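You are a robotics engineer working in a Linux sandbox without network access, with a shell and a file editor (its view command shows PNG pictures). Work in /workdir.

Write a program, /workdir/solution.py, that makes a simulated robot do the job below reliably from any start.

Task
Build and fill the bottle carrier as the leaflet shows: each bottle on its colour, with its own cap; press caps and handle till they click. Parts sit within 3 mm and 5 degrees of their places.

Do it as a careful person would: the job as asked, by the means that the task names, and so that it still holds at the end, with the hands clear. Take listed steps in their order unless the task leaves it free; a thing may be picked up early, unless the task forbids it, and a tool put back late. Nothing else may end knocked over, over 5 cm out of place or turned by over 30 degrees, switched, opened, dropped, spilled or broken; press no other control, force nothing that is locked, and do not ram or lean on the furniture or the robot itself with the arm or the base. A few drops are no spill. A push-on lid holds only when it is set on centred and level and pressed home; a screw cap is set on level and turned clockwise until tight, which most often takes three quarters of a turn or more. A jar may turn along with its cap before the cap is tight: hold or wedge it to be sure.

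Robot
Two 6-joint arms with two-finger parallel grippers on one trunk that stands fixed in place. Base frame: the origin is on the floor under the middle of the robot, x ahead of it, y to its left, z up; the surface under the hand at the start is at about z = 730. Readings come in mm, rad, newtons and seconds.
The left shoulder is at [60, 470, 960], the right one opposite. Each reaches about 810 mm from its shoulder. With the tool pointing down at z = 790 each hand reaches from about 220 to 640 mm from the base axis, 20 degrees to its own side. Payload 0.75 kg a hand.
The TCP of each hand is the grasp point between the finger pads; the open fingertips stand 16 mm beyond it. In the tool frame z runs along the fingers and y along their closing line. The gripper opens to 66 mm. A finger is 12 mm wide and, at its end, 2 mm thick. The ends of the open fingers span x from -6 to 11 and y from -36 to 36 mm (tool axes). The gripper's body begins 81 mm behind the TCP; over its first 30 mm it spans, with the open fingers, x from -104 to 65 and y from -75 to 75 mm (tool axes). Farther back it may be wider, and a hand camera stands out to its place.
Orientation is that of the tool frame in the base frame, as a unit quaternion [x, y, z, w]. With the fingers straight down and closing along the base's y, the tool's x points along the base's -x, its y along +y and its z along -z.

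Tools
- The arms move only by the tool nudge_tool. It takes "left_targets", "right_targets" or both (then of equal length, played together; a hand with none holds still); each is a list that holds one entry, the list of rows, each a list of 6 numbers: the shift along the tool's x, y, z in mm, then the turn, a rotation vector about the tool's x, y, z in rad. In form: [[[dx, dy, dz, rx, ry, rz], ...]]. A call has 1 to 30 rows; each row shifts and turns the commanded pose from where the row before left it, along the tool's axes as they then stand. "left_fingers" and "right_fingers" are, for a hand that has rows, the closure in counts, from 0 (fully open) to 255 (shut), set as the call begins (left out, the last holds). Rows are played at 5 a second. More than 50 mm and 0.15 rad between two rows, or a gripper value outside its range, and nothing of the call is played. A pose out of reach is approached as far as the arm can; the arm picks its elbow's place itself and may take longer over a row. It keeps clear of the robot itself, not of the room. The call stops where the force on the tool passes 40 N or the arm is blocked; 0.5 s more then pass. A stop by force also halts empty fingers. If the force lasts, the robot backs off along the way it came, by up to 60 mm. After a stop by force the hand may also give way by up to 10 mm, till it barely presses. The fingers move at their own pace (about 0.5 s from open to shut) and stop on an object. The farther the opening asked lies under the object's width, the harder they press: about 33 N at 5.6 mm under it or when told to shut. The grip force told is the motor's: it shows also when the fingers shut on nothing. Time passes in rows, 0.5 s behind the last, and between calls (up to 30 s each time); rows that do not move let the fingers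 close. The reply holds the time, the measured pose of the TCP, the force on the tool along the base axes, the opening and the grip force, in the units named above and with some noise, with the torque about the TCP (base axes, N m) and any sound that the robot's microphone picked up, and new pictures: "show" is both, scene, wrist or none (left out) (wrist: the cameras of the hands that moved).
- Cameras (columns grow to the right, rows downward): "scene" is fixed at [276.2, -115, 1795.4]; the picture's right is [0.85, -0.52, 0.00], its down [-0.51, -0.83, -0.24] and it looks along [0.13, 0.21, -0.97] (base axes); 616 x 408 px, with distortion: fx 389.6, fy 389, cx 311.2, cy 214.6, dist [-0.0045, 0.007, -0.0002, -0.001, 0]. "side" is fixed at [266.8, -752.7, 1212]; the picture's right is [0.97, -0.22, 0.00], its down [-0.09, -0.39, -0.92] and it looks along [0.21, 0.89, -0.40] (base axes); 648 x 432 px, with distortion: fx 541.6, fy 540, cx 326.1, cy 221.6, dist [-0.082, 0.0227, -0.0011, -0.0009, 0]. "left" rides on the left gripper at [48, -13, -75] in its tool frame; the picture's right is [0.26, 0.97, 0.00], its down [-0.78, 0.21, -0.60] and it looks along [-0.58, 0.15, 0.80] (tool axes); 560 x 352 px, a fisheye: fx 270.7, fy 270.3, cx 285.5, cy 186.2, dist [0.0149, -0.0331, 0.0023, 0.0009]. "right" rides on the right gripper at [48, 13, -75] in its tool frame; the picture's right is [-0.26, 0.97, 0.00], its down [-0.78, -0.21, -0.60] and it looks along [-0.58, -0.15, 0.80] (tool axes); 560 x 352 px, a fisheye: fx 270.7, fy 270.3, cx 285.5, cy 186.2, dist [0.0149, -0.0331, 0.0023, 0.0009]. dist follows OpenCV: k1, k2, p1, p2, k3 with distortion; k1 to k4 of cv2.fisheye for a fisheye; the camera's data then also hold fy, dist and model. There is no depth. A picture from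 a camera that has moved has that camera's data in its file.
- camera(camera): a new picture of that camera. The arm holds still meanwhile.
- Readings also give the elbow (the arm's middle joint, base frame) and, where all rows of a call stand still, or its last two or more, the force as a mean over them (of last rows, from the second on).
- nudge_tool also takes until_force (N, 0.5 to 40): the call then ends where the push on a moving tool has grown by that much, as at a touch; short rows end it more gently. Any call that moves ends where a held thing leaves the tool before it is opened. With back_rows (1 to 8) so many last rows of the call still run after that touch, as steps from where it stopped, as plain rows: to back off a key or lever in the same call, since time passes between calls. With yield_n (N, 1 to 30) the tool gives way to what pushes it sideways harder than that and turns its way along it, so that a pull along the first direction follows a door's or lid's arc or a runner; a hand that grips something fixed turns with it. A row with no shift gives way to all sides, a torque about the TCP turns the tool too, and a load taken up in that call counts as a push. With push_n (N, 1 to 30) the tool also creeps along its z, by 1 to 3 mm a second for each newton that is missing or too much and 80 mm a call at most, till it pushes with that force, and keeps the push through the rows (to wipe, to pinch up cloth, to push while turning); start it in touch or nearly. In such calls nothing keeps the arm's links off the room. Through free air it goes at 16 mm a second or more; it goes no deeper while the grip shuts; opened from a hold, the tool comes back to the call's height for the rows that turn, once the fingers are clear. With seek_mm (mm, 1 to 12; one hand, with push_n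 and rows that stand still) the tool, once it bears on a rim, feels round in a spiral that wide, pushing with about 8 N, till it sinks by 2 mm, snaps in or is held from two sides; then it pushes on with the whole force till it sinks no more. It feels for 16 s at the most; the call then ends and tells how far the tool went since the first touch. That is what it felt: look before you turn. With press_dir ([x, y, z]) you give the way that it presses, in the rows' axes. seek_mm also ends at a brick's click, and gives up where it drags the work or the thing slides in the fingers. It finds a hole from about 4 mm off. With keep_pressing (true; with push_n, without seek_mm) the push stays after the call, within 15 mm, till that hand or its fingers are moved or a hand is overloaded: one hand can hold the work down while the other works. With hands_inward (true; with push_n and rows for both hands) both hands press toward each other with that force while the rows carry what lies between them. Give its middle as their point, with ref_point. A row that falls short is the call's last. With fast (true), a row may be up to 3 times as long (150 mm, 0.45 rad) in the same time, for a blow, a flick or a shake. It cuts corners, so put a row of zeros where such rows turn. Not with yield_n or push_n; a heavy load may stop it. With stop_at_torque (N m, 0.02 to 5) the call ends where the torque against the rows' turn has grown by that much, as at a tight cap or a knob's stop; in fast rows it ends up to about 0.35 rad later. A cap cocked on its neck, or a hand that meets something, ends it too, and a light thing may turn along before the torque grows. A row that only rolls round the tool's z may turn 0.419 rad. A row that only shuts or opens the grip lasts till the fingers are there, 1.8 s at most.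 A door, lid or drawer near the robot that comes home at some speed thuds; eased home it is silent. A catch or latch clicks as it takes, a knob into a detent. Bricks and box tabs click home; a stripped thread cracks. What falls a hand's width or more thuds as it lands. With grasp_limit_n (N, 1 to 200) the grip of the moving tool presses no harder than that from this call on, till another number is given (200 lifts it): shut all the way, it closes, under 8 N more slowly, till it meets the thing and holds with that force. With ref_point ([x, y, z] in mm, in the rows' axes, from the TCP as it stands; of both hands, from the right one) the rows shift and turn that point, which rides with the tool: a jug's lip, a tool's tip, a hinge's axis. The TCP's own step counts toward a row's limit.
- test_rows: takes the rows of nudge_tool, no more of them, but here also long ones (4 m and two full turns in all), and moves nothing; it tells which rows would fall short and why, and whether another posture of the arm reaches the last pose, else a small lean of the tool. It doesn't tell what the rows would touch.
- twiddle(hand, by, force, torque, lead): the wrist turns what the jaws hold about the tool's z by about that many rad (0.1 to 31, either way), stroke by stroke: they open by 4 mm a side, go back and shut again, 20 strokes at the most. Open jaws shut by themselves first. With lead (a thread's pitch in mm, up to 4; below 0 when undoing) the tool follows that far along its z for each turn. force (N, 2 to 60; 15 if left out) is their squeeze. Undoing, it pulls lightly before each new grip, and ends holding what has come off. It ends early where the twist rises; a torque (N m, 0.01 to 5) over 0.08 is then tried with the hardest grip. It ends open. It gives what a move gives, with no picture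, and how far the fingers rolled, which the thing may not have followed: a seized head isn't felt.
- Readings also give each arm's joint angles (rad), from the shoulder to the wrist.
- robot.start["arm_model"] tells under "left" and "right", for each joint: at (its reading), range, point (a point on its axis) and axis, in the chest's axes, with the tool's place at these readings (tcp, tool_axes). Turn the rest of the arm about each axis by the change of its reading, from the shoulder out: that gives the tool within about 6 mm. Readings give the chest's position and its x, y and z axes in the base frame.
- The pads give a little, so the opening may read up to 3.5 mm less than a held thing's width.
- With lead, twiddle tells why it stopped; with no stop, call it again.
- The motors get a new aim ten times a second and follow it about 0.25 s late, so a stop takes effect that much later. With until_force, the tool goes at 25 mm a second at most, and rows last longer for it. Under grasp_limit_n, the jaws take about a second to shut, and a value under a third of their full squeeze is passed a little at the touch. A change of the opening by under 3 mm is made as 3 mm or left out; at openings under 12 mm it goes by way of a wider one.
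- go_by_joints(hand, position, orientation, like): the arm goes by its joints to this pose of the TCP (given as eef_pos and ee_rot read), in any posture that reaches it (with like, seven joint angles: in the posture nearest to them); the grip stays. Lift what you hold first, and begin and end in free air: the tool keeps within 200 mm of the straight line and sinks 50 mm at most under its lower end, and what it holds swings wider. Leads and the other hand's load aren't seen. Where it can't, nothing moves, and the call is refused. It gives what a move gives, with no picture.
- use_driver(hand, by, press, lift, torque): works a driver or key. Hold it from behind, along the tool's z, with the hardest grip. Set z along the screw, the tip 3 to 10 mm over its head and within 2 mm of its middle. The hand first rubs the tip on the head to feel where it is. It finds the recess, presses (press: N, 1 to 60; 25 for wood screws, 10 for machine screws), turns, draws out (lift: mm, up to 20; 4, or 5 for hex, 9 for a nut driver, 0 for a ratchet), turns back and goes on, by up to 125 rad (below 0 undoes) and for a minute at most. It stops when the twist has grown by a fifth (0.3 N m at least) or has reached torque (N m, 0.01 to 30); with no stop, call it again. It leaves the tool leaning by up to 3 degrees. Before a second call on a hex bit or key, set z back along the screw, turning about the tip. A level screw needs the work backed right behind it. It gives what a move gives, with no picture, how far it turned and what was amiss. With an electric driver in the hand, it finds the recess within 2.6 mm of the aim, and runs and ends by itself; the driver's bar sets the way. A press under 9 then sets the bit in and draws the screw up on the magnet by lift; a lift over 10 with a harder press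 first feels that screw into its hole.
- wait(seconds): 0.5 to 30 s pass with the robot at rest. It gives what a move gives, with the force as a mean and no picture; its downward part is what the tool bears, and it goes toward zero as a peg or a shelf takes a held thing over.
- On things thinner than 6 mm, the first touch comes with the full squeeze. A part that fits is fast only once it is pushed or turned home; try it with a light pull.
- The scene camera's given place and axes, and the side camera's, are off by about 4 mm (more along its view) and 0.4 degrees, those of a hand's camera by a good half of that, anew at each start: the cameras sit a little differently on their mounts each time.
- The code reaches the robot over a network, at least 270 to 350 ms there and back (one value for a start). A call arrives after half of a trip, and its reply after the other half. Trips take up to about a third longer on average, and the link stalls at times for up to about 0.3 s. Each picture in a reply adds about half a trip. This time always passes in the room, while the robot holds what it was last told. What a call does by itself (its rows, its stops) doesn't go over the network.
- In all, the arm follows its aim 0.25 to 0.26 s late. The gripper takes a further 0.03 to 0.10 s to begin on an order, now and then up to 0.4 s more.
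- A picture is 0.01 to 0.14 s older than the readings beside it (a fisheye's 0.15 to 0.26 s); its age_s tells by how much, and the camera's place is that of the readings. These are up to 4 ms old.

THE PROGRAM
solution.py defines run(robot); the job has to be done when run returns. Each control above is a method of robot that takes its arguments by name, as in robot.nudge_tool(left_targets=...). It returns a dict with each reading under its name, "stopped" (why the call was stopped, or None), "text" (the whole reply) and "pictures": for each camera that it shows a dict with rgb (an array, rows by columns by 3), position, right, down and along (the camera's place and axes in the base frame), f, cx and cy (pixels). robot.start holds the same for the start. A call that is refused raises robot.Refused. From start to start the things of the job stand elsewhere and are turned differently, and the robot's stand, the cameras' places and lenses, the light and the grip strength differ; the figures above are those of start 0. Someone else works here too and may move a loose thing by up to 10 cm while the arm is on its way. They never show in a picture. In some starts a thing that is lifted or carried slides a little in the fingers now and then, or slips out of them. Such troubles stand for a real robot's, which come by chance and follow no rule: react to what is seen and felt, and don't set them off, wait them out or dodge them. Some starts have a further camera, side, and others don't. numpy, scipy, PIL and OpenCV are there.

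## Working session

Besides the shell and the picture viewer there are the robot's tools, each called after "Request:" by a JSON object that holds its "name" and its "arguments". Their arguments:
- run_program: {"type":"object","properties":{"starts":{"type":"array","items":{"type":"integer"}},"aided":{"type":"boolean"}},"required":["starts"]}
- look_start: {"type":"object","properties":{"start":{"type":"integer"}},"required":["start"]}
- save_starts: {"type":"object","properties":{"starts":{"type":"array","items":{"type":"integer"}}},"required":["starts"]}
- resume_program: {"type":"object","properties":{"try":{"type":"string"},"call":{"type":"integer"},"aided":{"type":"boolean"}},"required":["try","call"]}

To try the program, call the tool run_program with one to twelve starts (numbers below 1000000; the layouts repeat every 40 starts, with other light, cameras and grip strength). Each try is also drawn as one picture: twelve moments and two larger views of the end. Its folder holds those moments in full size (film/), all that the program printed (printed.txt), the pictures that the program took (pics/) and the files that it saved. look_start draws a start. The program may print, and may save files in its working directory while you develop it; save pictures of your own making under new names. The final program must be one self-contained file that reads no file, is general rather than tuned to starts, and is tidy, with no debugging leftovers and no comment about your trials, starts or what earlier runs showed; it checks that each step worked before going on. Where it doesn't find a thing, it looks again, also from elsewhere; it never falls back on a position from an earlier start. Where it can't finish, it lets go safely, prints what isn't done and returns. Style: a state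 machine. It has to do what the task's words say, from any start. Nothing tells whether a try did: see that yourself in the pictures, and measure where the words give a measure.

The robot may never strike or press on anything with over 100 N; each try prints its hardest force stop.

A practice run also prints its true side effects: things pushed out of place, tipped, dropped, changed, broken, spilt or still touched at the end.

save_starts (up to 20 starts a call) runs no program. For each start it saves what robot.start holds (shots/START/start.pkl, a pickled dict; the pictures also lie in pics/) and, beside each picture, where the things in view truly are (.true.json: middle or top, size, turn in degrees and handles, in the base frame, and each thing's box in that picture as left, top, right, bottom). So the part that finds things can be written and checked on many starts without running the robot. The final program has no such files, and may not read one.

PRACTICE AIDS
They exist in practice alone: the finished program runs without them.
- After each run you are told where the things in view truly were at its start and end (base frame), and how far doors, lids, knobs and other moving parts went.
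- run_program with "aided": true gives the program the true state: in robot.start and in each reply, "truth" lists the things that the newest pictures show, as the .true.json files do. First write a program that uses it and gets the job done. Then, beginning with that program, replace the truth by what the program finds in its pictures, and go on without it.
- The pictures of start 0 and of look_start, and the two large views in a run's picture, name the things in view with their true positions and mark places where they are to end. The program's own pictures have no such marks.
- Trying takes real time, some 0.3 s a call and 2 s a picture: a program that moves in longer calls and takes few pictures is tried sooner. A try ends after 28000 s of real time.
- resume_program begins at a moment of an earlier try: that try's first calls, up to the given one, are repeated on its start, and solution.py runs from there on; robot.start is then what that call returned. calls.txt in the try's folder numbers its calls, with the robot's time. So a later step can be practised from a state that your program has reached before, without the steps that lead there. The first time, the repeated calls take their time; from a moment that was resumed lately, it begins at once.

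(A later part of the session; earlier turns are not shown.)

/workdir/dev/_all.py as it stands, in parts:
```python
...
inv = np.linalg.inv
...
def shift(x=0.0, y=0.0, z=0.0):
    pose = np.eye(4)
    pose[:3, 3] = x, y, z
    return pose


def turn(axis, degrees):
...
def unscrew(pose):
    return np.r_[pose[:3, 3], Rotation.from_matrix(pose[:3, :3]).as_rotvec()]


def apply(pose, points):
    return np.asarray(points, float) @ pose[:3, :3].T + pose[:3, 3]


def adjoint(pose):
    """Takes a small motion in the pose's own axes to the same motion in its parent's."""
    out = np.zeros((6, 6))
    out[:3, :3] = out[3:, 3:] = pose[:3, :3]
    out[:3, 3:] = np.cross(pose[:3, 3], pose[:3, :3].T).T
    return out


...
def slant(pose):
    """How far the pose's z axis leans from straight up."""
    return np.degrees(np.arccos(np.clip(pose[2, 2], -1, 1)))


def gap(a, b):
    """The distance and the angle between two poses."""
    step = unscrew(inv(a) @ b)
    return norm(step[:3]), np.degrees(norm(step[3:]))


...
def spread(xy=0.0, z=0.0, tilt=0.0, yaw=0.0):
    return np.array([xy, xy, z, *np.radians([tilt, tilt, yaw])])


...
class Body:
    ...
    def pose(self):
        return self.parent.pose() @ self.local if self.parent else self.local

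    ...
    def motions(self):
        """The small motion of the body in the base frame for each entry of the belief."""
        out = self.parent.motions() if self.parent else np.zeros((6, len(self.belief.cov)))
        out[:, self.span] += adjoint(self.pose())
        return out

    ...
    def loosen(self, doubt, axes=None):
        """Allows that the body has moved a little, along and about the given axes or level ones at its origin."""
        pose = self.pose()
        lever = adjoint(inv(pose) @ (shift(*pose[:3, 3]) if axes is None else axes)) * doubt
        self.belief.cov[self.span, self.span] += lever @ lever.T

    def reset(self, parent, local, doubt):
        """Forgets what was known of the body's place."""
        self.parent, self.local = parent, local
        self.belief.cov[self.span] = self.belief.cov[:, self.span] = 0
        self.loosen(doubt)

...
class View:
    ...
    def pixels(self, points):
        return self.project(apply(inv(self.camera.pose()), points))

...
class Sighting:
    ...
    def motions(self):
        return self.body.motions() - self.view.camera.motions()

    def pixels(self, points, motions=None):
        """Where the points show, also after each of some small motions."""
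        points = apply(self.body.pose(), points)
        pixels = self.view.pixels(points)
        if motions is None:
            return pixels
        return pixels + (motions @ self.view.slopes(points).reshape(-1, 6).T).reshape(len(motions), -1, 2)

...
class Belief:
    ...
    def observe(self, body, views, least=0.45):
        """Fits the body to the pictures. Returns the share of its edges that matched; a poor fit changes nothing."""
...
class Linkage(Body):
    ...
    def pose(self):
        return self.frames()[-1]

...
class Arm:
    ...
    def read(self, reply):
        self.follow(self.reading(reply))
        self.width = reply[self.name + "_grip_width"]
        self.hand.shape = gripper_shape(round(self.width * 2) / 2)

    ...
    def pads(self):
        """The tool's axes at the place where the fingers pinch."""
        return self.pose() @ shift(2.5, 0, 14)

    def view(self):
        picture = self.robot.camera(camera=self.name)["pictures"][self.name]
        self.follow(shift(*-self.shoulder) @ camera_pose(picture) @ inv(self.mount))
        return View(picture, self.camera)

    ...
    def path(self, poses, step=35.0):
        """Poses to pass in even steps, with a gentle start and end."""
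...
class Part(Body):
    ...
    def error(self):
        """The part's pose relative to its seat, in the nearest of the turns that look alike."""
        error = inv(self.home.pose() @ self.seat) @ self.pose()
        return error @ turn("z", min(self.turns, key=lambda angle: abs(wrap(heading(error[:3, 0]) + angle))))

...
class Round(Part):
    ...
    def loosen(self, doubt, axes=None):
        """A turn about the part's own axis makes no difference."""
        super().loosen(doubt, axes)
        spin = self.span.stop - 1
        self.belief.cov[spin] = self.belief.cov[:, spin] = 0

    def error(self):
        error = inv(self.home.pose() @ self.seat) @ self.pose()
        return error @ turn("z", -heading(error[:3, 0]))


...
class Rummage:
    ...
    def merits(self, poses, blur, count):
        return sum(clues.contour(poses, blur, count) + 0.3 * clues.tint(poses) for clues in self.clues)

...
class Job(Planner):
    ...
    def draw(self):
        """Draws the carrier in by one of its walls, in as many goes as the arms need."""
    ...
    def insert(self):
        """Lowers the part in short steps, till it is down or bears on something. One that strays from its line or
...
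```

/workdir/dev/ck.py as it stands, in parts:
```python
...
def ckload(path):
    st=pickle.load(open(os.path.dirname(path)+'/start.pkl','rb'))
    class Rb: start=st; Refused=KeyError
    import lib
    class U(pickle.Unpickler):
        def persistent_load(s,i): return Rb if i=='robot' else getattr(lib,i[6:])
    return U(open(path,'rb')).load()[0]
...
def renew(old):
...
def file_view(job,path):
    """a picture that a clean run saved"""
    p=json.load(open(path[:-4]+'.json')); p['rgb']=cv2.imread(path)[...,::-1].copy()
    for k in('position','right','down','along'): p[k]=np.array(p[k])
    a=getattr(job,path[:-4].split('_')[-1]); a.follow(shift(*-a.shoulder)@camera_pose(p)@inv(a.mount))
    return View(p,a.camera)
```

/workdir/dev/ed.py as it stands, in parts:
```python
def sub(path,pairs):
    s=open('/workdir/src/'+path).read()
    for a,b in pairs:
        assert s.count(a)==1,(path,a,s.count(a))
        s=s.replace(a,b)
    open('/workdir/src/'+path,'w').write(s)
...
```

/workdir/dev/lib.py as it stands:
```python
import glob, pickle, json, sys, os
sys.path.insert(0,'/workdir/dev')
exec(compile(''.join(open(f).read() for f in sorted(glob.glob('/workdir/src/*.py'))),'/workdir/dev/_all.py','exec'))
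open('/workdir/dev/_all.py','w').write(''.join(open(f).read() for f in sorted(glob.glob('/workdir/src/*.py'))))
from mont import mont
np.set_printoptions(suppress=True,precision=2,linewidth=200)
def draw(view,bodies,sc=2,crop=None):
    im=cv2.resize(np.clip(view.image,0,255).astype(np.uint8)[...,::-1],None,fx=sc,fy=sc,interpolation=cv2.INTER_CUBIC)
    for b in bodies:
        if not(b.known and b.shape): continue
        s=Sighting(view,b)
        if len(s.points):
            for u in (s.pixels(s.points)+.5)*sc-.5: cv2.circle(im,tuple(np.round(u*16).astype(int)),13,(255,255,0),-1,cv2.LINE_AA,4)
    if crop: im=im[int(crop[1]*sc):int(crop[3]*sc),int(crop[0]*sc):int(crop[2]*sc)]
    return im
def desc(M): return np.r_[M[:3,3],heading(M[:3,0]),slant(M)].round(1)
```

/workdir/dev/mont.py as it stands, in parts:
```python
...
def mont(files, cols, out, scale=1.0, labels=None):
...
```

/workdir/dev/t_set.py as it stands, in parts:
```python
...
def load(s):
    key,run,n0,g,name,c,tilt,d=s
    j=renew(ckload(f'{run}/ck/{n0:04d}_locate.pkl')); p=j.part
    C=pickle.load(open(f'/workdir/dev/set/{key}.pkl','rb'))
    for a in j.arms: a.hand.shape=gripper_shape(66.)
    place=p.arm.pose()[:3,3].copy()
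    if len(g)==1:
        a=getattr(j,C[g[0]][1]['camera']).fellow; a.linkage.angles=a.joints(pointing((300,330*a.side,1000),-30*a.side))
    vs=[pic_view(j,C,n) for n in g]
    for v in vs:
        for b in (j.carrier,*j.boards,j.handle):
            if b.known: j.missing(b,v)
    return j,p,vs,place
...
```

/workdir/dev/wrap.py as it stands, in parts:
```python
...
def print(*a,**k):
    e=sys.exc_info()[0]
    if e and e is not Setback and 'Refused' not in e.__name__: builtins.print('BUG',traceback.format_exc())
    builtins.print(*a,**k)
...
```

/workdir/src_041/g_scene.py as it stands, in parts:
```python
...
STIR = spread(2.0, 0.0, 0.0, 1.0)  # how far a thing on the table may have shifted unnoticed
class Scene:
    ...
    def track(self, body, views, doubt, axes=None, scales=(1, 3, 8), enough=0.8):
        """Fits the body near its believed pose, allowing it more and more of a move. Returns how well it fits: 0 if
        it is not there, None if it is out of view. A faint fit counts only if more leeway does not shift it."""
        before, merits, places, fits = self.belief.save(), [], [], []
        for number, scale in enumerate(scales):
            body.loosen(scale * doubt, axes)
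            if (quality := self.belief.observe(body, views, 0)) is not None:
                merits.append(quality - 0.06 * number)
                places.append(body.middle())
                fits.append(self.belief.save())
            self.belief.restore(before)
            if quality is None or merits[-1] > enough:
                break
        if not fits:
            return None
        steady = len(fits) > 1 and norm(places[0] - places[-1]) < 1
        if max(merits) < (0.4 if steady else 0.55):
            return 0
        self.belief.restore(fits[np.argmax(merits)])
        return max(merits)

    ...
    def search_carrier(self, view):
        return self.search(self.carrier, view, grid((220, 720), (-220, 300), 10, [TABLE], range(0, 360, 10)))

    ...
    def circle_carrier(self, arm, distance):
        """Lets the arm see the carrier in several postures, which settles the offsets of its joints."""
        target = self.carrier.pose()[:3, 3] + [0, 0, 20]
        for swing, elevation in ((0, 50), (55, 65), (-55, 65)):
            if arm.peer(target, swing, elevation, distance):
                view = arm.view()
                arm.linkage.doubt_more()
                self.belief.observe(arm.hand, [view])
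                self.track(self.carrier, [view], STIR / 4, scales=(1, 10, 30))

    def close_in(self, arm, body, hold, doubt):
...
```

```bash
cd /workdir; cat > /tmp/e3.py <<'E'
import sys; sys.path.insert(0,'/workdir/dev')
from ed import *
sub('g_scene.py',[('''it is not there, None if it is out of view. A faint fit counts only if more leeway does not shift it."""''',
'''it is not there, None if it is out of view. A faint fit counts only if more leeway does not shift it, and never
        for the carrier, which looks much the same when it is shifted by a cell."""'''),
('''                merits.append(quality - 0.06 * number)
''','''                merits.append(0 if body is self.carrier and quality < 0.68 else quality - 0.06 * number)
'''),
('''                self.track(self.carrier, [view], STIR / 4, scales=(1, 10, 30))
''','''                if self.track(self.carrier, [view], STIR / 4, scales=(1, 10, 30)) == 0:
                    self.search_carrier(view)
''')])
E
python /tmp/e3.py; python - <<'E'
import glob,re
for f in sorted(glob.glob('runs/0[34]*/out.txt')):
    t=open(f).read()
    if 'insert handle' not in t or 'FAULT handle' in t or f[5:8]<'031': continue
    seg=t[t.index('grasp handle'):]
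    n=len(re.findall(r'== \d+ insert handle',seg)); ch=re.findall(r'CHECK handle (\w+ \w+) (\[.*?\])',seg)
    ins=seg[seg.rindex('insert handle'):]; ins=ins[:ins.index('== ')]
    rows=re.findall(r'(\w) t\d+ to .*?err (\[.*?\]) .*F \[.*?(-?\d+)\.\] *(\d*) \[(.*)\]',ins)
    print(f[5:-8],n,rows[0][0] if rows else '',' '.join('(%s)'%','.join(str(round(float(x))) for x in r[4].split()) for r in rows),'F',rows[-1][2] if rows else '',ch[0] if ch else '')
E
```

```text
031_start40 1 r (1,-1,31) (0,0,32) (0,1,25) (1,0,23) (0,0,18) (0,0,12) (0,0,6) (0,0,2) F 1 ('True False', '[ 0.2  0.2  1.   0.1  0.  -0.1]')
031_start41 1 r (-1,0,30) (0,0,29) (2,0,27) (1,1,22) (0,1,18) (0,1,12) (1,1,5) (1,1,1) F 3 ('True False', '[ 0.2  0.7  1.1  0.4 -0.1 -0. ]')
031_start42 1 r (0,0,32) (-1,0,24) (-1,-1,21) (-1,-1,18) (0,-1,12) (0,-1,6) (0,-1,2) F 2 ('True False', '[-0.3 -1.2  0.6 -0.4 -0.2 -0. ]')
031_start43 1 r (0,-2,30) (2,1,30) (-1,-2,28) (4,-1,26) (-2,3,27) (-1,-1,26) (0,0,26) (0,0,24) (-1,0,20) (-1,0,17) (0,0,11) (0,0,5) (-1,1,1) F 2 ('True False', '[-0.1  0.5  1.   0.2  0.2  0. ]')
031_start44 1 r (-1,-1,32) (0,0,31) (0,0,27) (1,0,23) (0,1,19) (0,1,12) (1,1,6) (0,1,2) F 1 ('True False', '[ 0.6  0.   1.  -0.  -0.  -0. ]')
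031_start45 1 r (0,1,33) (0,0,27) (0,0,23) (-1,0,19) (0,-1,13) (0,-1,6) (0,-2,2) F 1 ('True False', '[-0.3 -0.3  1.1 -0.2 -0.1  0. ]')
031_start46 2 r (-1,-2,34) (1,1,32) (1,1,31) (0,-3,29) (0,0,28) (1,0,25) (0,1,24) (0,1,20) (1,-3,13) (0,-2,13) (-2,0,7) (-2,0,2) F 2 ('True False', '[-0.6 -0.1  0.9 -0.   0.2 -0.2]')
031_start47 1 r (1,-2,30) (1,-2,29) (2,-1,28) (-1,1,28) (1,1,28) (1,0,28) (-2,0,24) (0,1,19) (-1,1,16) (-2,1,11) (-2,0,5) (-2,0,2) F 2 ('True False', '[-0.4  0.1  1.   0.   0.1  0. ]')
031_start48 1 r (0,0,32) (0,2,27) (-1,-2,24) (-2,0,20) (-1,-1,12) (0,-1,6) (0,-1,2) F 1 ('True False', '[-0.7 -0.1  1.7 -0.  -0.2 -0. ]')
031_start49 1 r (2,-2,30) (2,-1,28) (0,2,29) (0,2,28) (-1,-3,26) (1,1,27) (0,1,25) (-1,-1,20) (-2,-3,16) (-2,-2,10) (-2,-2,5) (-2,-1,2) F 4 ('True False', '[-0.9  0.3  1.   0.2  0.2 -0.3]')
031_start50 1 r (0,1,33) (-2,-1,32) (1,-1,31) (1,0,31) (0,0,25) (0,0,23) (0,0,19) (-1,0,12) (0,0,6) (-1,0,1) F 3 ('True False', '[-0.4  0.3  1.5  0.2  0.2 -0.2]')
031_start51 1 r (1,0,30) (1,0,29) (0,0,26) (-1,0,23) (-1,0,17) (0,0,11) (-1,0,6) (-1,0,1) F 6 ('True False', '[-0.5 -0.3  0.8 -0.4  0.1 -0. ]')
032_start12 1 r (0,1,32) (-2,-2,30) (0,3,28) (0,-2,29) (1,2,28) (0,0,28) (0,-2,26) (0,-2,23) (0,-1,16) (0,-1,11) (0,-1,5) (1,-1,2) F 4 ('True False', '[ 0.7 -1.1  0.9 -0.2  0.1 -0.3]')
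032_start14 1 l (1,-2,33) (0,-1,32) (-2,2,31) (-1,0,30) (1,0,26) (2,0,24) (2,0,19) (1,0,12) (2,0,7) (1,0,2) F 2 ('True False', '[ 1.2 -0.4  0.8 -0.1 -0.5  0.1]')
032_start16 1 r (-2,0,30) (-2,1,27) (0,1,26) (1,1,26) (0,1,26) (1,0,24) (0,-2,20) (1,-2,16) (1,-2,11) (1,-2,5) (2,-2,1) F 6 ('True False', '[ 0.5 -1.5  0.9 -0.5 -0.  -0.3]')
032_start18 1 l (-1,-1,29) (-1,-1,28) (-1,-1,28) (-1,0,28) (3,3,28) (-1,-3,28) (0,-1,28) (3,2,26) (1,1,22) (2,1,18) (1,1,12) (1,1,6) (2,2,3) F 2 ('False False', '[1.2 0.1 2.3 0.1 0.4 0.1]')
032_start20 1 r (-1,1,30) (-1,1,30) (0,1,31) (2,1,27) (1,-1,23) (0,-2,19) (0,-1,11) (0,-2,6) (0,-2,1) F 4 ('True False', '[ 0.2 -0.1  0.7 -0.  -0.1 -0.1]')
032_start21 1 l (2,2,36) (-1,0,30) (-2,0,26) (0,0,21) (0,-1,17) (0,-1,11) (0,-1,5) (1,-1,1) F 4 ('True False', '[ 1.1  0.2  1.8  0.2 -0.3  0.1]')
033_start13 1 r (1,-1,30) (1,-1,29) (2,2,28) (-1,-2,27) (0,-1,27) (-1,3,26) (-1,-1,21) (-1,-1,16) (0,0,11) (0,0,5) (-1,1,1) F 2 ('True False', '[-0.6  0.4  1.4  0.1  0.2 -0. ]')
034_start15 1 l (2,2,30) (0,1,30) (0,0,26) (0,-1,22) (0,-1,16) (-1,-1,10) (-1,-2,4) (-1,-2,1) F 4 ('True False', '[-0.4 -0.4  1.  -0.  -0.3  0.1]')
036_start1 1 l (-2,-4,35) (0,3,32) (1,0,32) (1,0,25) (-1,2,21) (2,2,16) (2,2,9) (1,1,4) (-1,1,0) F 4 ('True False', '[-0.3  0.1  1.   0.1 -0.6 -0.1]')
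036_start23 1 l (0,0,29) (0,0,27) (1,0,23) (1,0,18) (1,0,12) (1,0,6) (1,0,2) F 4 ('True False', '[-0.6  1.3  2.   0.6  0.5 -0.1]')
036_start25 1 l (1,3,32) (0,-1,31) (0,2,29) (-2,-2,31) (2,1,30) (1,-1,30) (-1,2,29) (-1,-2,26) (0,-1,22) (0,0,17) (1,0,12) (1,1,6) (1,1,2) F 2 ('True False', '[ 0.6  0.6  1.2  0.1 -0.   0.1]')
036_start28 1 l (1,1,29) (1,1,29) (1,1,29) (-3,-2,30) (-1,2,30) (3,0,30) (1,2,30) (-4,-2,28) (-1,-2,22) (-2,-2,18) (-2,-1,12) (-1,0,6) (-1,-1,1) F 2 ('True False', '[-0.9 -0.   1.3  0.1 -0.2  0.2]')
036_start31 1 r (0,1,31) (1,-1,27) (0,0,23) (0,0,18) (0,0,12) (0,0,6) (0,0,1) F 1 
036_start33 1 l (-1,0,31) (-1,0,31) (-1,0,31) (1,0,25) (2,0,23) (2,1,17) (1,1,11) (1,1,5) (2,1,0) F 3 ('True False', '[0.7 0.9 1.3 0.3 0.3 0.1]')
036_start34 1 l (0,1,33) (0,1,32) (-1,-2,32) (-1,-2,33) (1,2,33) (-1,-1,33) (2,-1,27) (0,1,22) (0,1,17) (0,2,12) (1,2,6) (1,1,2) F 4 ('True False', '[ 0.9 -0.2  1.5 -0.1 -0.1  0.1]')
036_start37 1 r (0,-4,32) (0,1,31) (1,0,26) (-1,1,23) (-1,1,18) (-1,1,12) (-1,1,5) (-1,2,1) F 3 ('True False', '[-0.4  0.8  1.1  0.2 -0.4  0.2]')
036_start8 1 l (0,1,32) (-1,0,26) (0,0,23) (1,0,19) (1,0,12) (1,1,6) (1,1,2) F 9 ('True False', '[ 0.6  0.1  1.2  0.1 -0.3 -0.1]')
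040_start12 1 r (-1,0,31) (1,-2,31) (0,1,31) (-1,-1,31) (0,0,25) (-1,0,22) (0,0,17) (-1,0,11) (0,0,5) (0,0,2) F 4 ('True False', '[-0.7  0.3  0.9  0.2  0.2 -0.3]')
040_start5 1 r (3,-2,27) (0,-1,27) (0,-1,27) (-2,1,26) (0,0,20) (-1,1,17) (-1,1,11) (-1,0,6) (-1,1,2) F 5 ('True False', '[-0.6  0.1  1.5  0.   0.3  0.1]')
042_start66 1 r (-1,1,29) (-2,0,26) (-2,0,25) (2,-1,26) (0,0,25) (1,0,24) (0,2,19) (0,1,15) (1,1,10) (0,0,3) (1,0,0) F 4 ('True False', '[ 0.1 -0.1  1.   0.1  0.2 -0.2]')
```

```bash
cd /workdir; dev/brief.sh 042_start66 680 730 170 | grep -v "^ obs [^hc]"; sed -n '/^def handle_shape/,/^def /p' src/b_shapes.py; grep -n "SOCKET" src/b_shapes.py
```

```text
 680 r fingers 254 w 15.5 F 33.1
 681 r [631 -187 931] err [-1.5 0.9 -4.4] 0.6d F [1 1 -4] 
== 681 carry handle t=1240
 682 r [302 20 960] err [-1.5 -1.7 -2.9] 0.5d F [0 0 1] [-2.2 2.5 53.2]
 684 l [403 87 1022] err [1.1 0.7 -2.1] 0.7d F [-6 4 -2] 
 obs handle 0686l+0687r q=0.90 [0.7 -0.6 0.1 0 -0.3 -0.2]
 688 r [302 21 942] err [-0.8 0.4 -2.6] 0.5d F [0 1 1] [-0.1 1.5 35.5]
 obs handle 0689l+0690r q=0.89 [-0.4 -0.3 -0.1 -0.2 0.1 0.2]
== 690 insert handle t=1260
 691 r [302 21 936] err [-0.2 -0.1 -3.3] 0.6d F [0 2 2] [-0.6 1.1 28.7]
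 692 r [302 21 936] err [0.3 -0.9 -6.6] 0.6d F [0 3 0] [-2 0.3 25.5]
 693 r [302 21 936] err [0.3 -1 -6.7] 0.6d F [-1 -2 0] [-2.1 0.3 25.4]
 694 r [302 21 936] err [1.3 1.1 -6.3] 0.3d F [0 2 0] [1.9 -1.3 25.7]
 695 r [302 21 936] err [0.5 -0.1 -6.9] 0.1d F [2 2 0] [-0.3 -0.5 25.1]
 696 r [302 21 931] err [0.3 0.8 -3.5] 0.3d F [0 0 0] [0.7 0.3 23.6]
 697 r [302 21 927] err [-0.6 0.3 -4.1] 0.4d F [0 2 1] [0.3 1.7 19]
 698 r [302 21 922] err [0 0.2 -3] 0.4d F [0 3 1] [0.2 1 15.1]
 699 r [302 21 916] err [0.1 0.4 -2.4] 0.4d F [0 1 2] [0.9 0.8 9.7]
 700 r [302 21 910] err [0.4 0.1 -3.2] 0.2d F [1 1 1] [0.4 -0.2 2.8]
 701 r [302 21 905] err [0.7 0.1 -1] 0.3d F [-1 1 4] [0.7 -0.5 0]
== 701 release handle t=1274
 702 r fingers 135 w 31.4 F 0.0
 703 r [303 21 963] err [-3.6 1.3 1.1] 0.6d F [1 0 -2] 
 obs handle 0704l+0705r q=0.90 [0.3 -0.4 1 0.1 -0.5 -0.2]
 obs handle 0704l+0705r q=0.92 [0.1 -0.1 1 -0.2 -0.3 -0.2]
== 705 check handle t=1278
CHECK handle True False [0.1 -0.1 1 0.1 0.2 -0.2] 
== 705 press handle t=1278
 706 r fingers 100 w 40.5 F 0.0
 707 r [305 22 954] err [0.1 0.3 0.2] 0.1d F [-4 -8 -3] 
 708 r [305 22 936] err [-0.5 1.1 0.8] 0.5d F [5 8 2] 
 709 r [305 22 936] err [0.6 -2.8 -1.1] 0.8d F [2 3 0] 
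 710 r [305 22 936] err [0.1 0.8 -1.8] 0.5d F [4 7 0] 
 711 r [305 22 928] err [-0.2 1.2 0.8] 0.8d F [3 8 2] 
 712 r [305 22 928] err [-0.2 1 1.1] 0.8d F [1 4 0] 4
 713 r [305 22 928] err [-0.2 0.8 1.1] 0.8d F [0 0 2] 8
 714 r [305 22 928] err [-0.6 -0.4 1.2] 0.8d F [-1 -2 5] 12
 715 r [305 22 928] err [-0.5 -0.3 1.1] 0.8d F [0 0 7] 16
 716 r [305 22 928] err [-0.5 -0.8 0.7] 0.8d F [2 5 15] 20
 TXT 717 ['heard: snap']
 717 r [305 22 928] err [-0.2 0.1 0.2] 0.9d F [4 8 19] 24
 718 r [305 22 928] err [-0.4 0.6 4.8] 0.9d F [-3 -5 -1] 
 719 r [303 18 988] err [-2.3 1.9 0.7] 0.2d F [0 0 -3] 
== 721 check handle t=1301
CHECK handle True True [0 0 0 0 0 0] 
== 721 choose handle t=1301
== 721 inspect handle t=1301
 723 r [300 -330 1000] err [1.5 -1.7 -0.4] 0.3d F [0 0 2] 
 724 l [252 43 935] err [-1.3 -0.6 -1] 0.5d F [0 -1 2] 
 726 l [300 330 1000] err [-0.1 -0.5 0.4] 0.5d F [4 -1 1] 
 727 r [281 -50 969] err [-2.8 2.2 -0.7] 0.4d F [-3 -3 0] 
 728 r fingers 0 w 65.9 F 0.0
== 729 choose handle t=1334
== 729 finish handle t=1334
 730 r [300 -330 1000] err [-1.3 -0.2 -1] 0.4d F [3 2 0] 
== 730 report handle t=1341
The carrier is built and filled.
def handle_shape():
    """The origin is midway between the ends of the legs."""
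    shape = Shape()
    rod, bend, grip = 3.7, 27.0, 9.4
    arc = np.radians(np.linspace(0, 90, 5))
    for side in (-1, 1):
        knee = np.c_[side * (SOCKET_X - bend + bend * np.cos(arc)), 0 * arc, HANDLE_HEIGHT - bend + bend * np.sin(arc)]
        for a, b in pairwise([(side * SOCKET_X, 0, 0), *knee, (side * 50, 0, HANDLE_HEIGHT)]):
            shape.tube(a, b, rod, rod)
            shape.solid([np.add(end, corner) for end in (a, b) for corner in np.r_[np.eye(3), -np.eye(3)] * rod])
    shape.tube((-46, 0, HANDLE_HEIGHT), (46, 0, HANDLE_HEIGHT), grip, grip, 4)
    shape.solid([(x, u, HANDLE_HEIGHT + v) for x in (-50, 50) for u, v, _ in circle((0, 0, 0), grip, 8)])
    shape.patch("wood", field((-40, 40), (0, 0), HANDLE_HEIGHT, (7, 1)), 0.3)
    return shape


TRAY_FLOOR, TRAY_RIM = 6.0, 13.8
KIT_CLIPS = (0, 0), (-45, -55), (-45, -110), (78, -85), (0, 54.5)  # for the dividers, the plate and the handle


def tray_shape(x, y, colour=None):
137:GROOVES, SOCKET_X = (-32, 32), 110.5
160:        shape.ring((side * SOCKET_X, 0, 50), 9, 16)
161:        shape.barrel(side * SOCKET_X, 0, [(15, 9), (50, 9)])
235:        knee = np.c_[side * (SOCKET_X - bend + bend * np.cos(arc)), 0 * arc, HANDLE_HEIGHT - bend + bend * np.sin(arc)]
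236:        for a, b in pairwise([(side * SOCKET_X, 0, 0), *knee, (side * 50, 0, HANDLE_HEIGHT)]):
268:        shape.barrel(side * SOCKET_X, 54.5, [(5, 9), (31, 9)])
```

```bash
cd /workdir/dev; cat > k11.py <<'E'
from ck import *
job=renew(ckload('../runs/042_start66/ck/0672_grasp.pkl')); P='../runs/041_start66/pics/'; c=job.carrier; h=job.handle
c.reset(None,shift(320,27,730)@turn('z',90),spread(4,.1,.05,2))
for f in('703_left','706_right'):
    v=file_view(job,P+f+'.png'); print(f,job.track(c,[v],STIR),desc(c.pose()))
    for b in job.bottles: job.track(b,[v],b.shake)
ims=[]; h.arm=job.right
for n,(a,b) in enumerate((('722_left','724_right'),('726_left','727_right'))):
    V=[file_view(job,P+a+'.png'),file_view(job,P+b+'.png')]
    for v in V:
        for o in job.bottles: job.belief.observe(o,[v],.7)
    print('carrier',job.track(c,V,STIR/4),desc(c.pose()))
    if n==0:
        H=job.right.pose(); hold=min((x for _,x in h.holds),key=lambda x:min(gap(c.pose()@h.seat@turn('z',t)@x,H)[1] for t in(0,180)))
        h.reset(job.right.hand,inv(hold),spread()); h.loosen(h.shake/2,job.right.pads()); print('tilt',180-slant(hold))
    print(a,job.track(h,V,h.slide/(3 if n else 1),job.right.pads()),(unscrew(h.error())*[1,1,1,57,57,57]).round(1))
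    M=h.motions()-c.motions(); A=adjoint(inv(h.pose()))@M; print('sd',np.sqrt(np.diag(A@job.belief.cov@A.T))*[1,1,1,57,57,57])
    ims+=[draw(V[0],[h,c],4,(170,0,370,150)),draw(V[1],[h,c],600/352)[:600,80:880]]
for f in('776_left','777_right','781_left','787_left'):
    v=file_view(job,P+f+'.png'); h.parent,h.local=None,None; print(f,job.track(c,[v],STIR),desc(c.pose()))
    u=v.pixels(apply(c.pose(),np.array([(0,0,60)])))[0].clip([100,75],[460,270]); ims.append(draw(v,[],4,(u[0]-100,u[1]-75,u[0]+100,u[1]+75))[:600,:800])
mont(ims,4,'/tmp/m.png',.7)
E
OMP_NUM_THREADS=1 python k11.py
```

```text
703_left 0.912 [313.9  34.1 730.   90.4   0. ]
706_right 0.9186991869918699 [314.1  34.7 730.   90.3   0. ]
carrier 0.9479166666666666 [313.9  35.4 730.1  90.4   0. ]
tilt 38.0
722_left 0.731404958677686 [-5.5  3.3 49.5 -1.4  1.  -0.5]
sd [0.91 0.46 0.37 0.21 0.2  0.14]
carrier 0.9111111111111111 [313.8  35.5 730.1  90.4   0. ]
726_left 0.714859437751004 [ 2.9  4.9 33.4  1.2  0.3  0.3]
sd [0.8  0.46 0.31 0.21 0.18 0.14]
776_left 0.8536585365853658 [313.7  34.6 730.1  90.2   0. ]
777_right 0.844559585492228 [314.1  33.6 730.1  90.2   0. ]
781_left 0.9047619047619048 [314.3  33.4 730.1  90.5   0. ]
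787_left 0.88 [313.8  35.  730.1  90.3   0. ]
```

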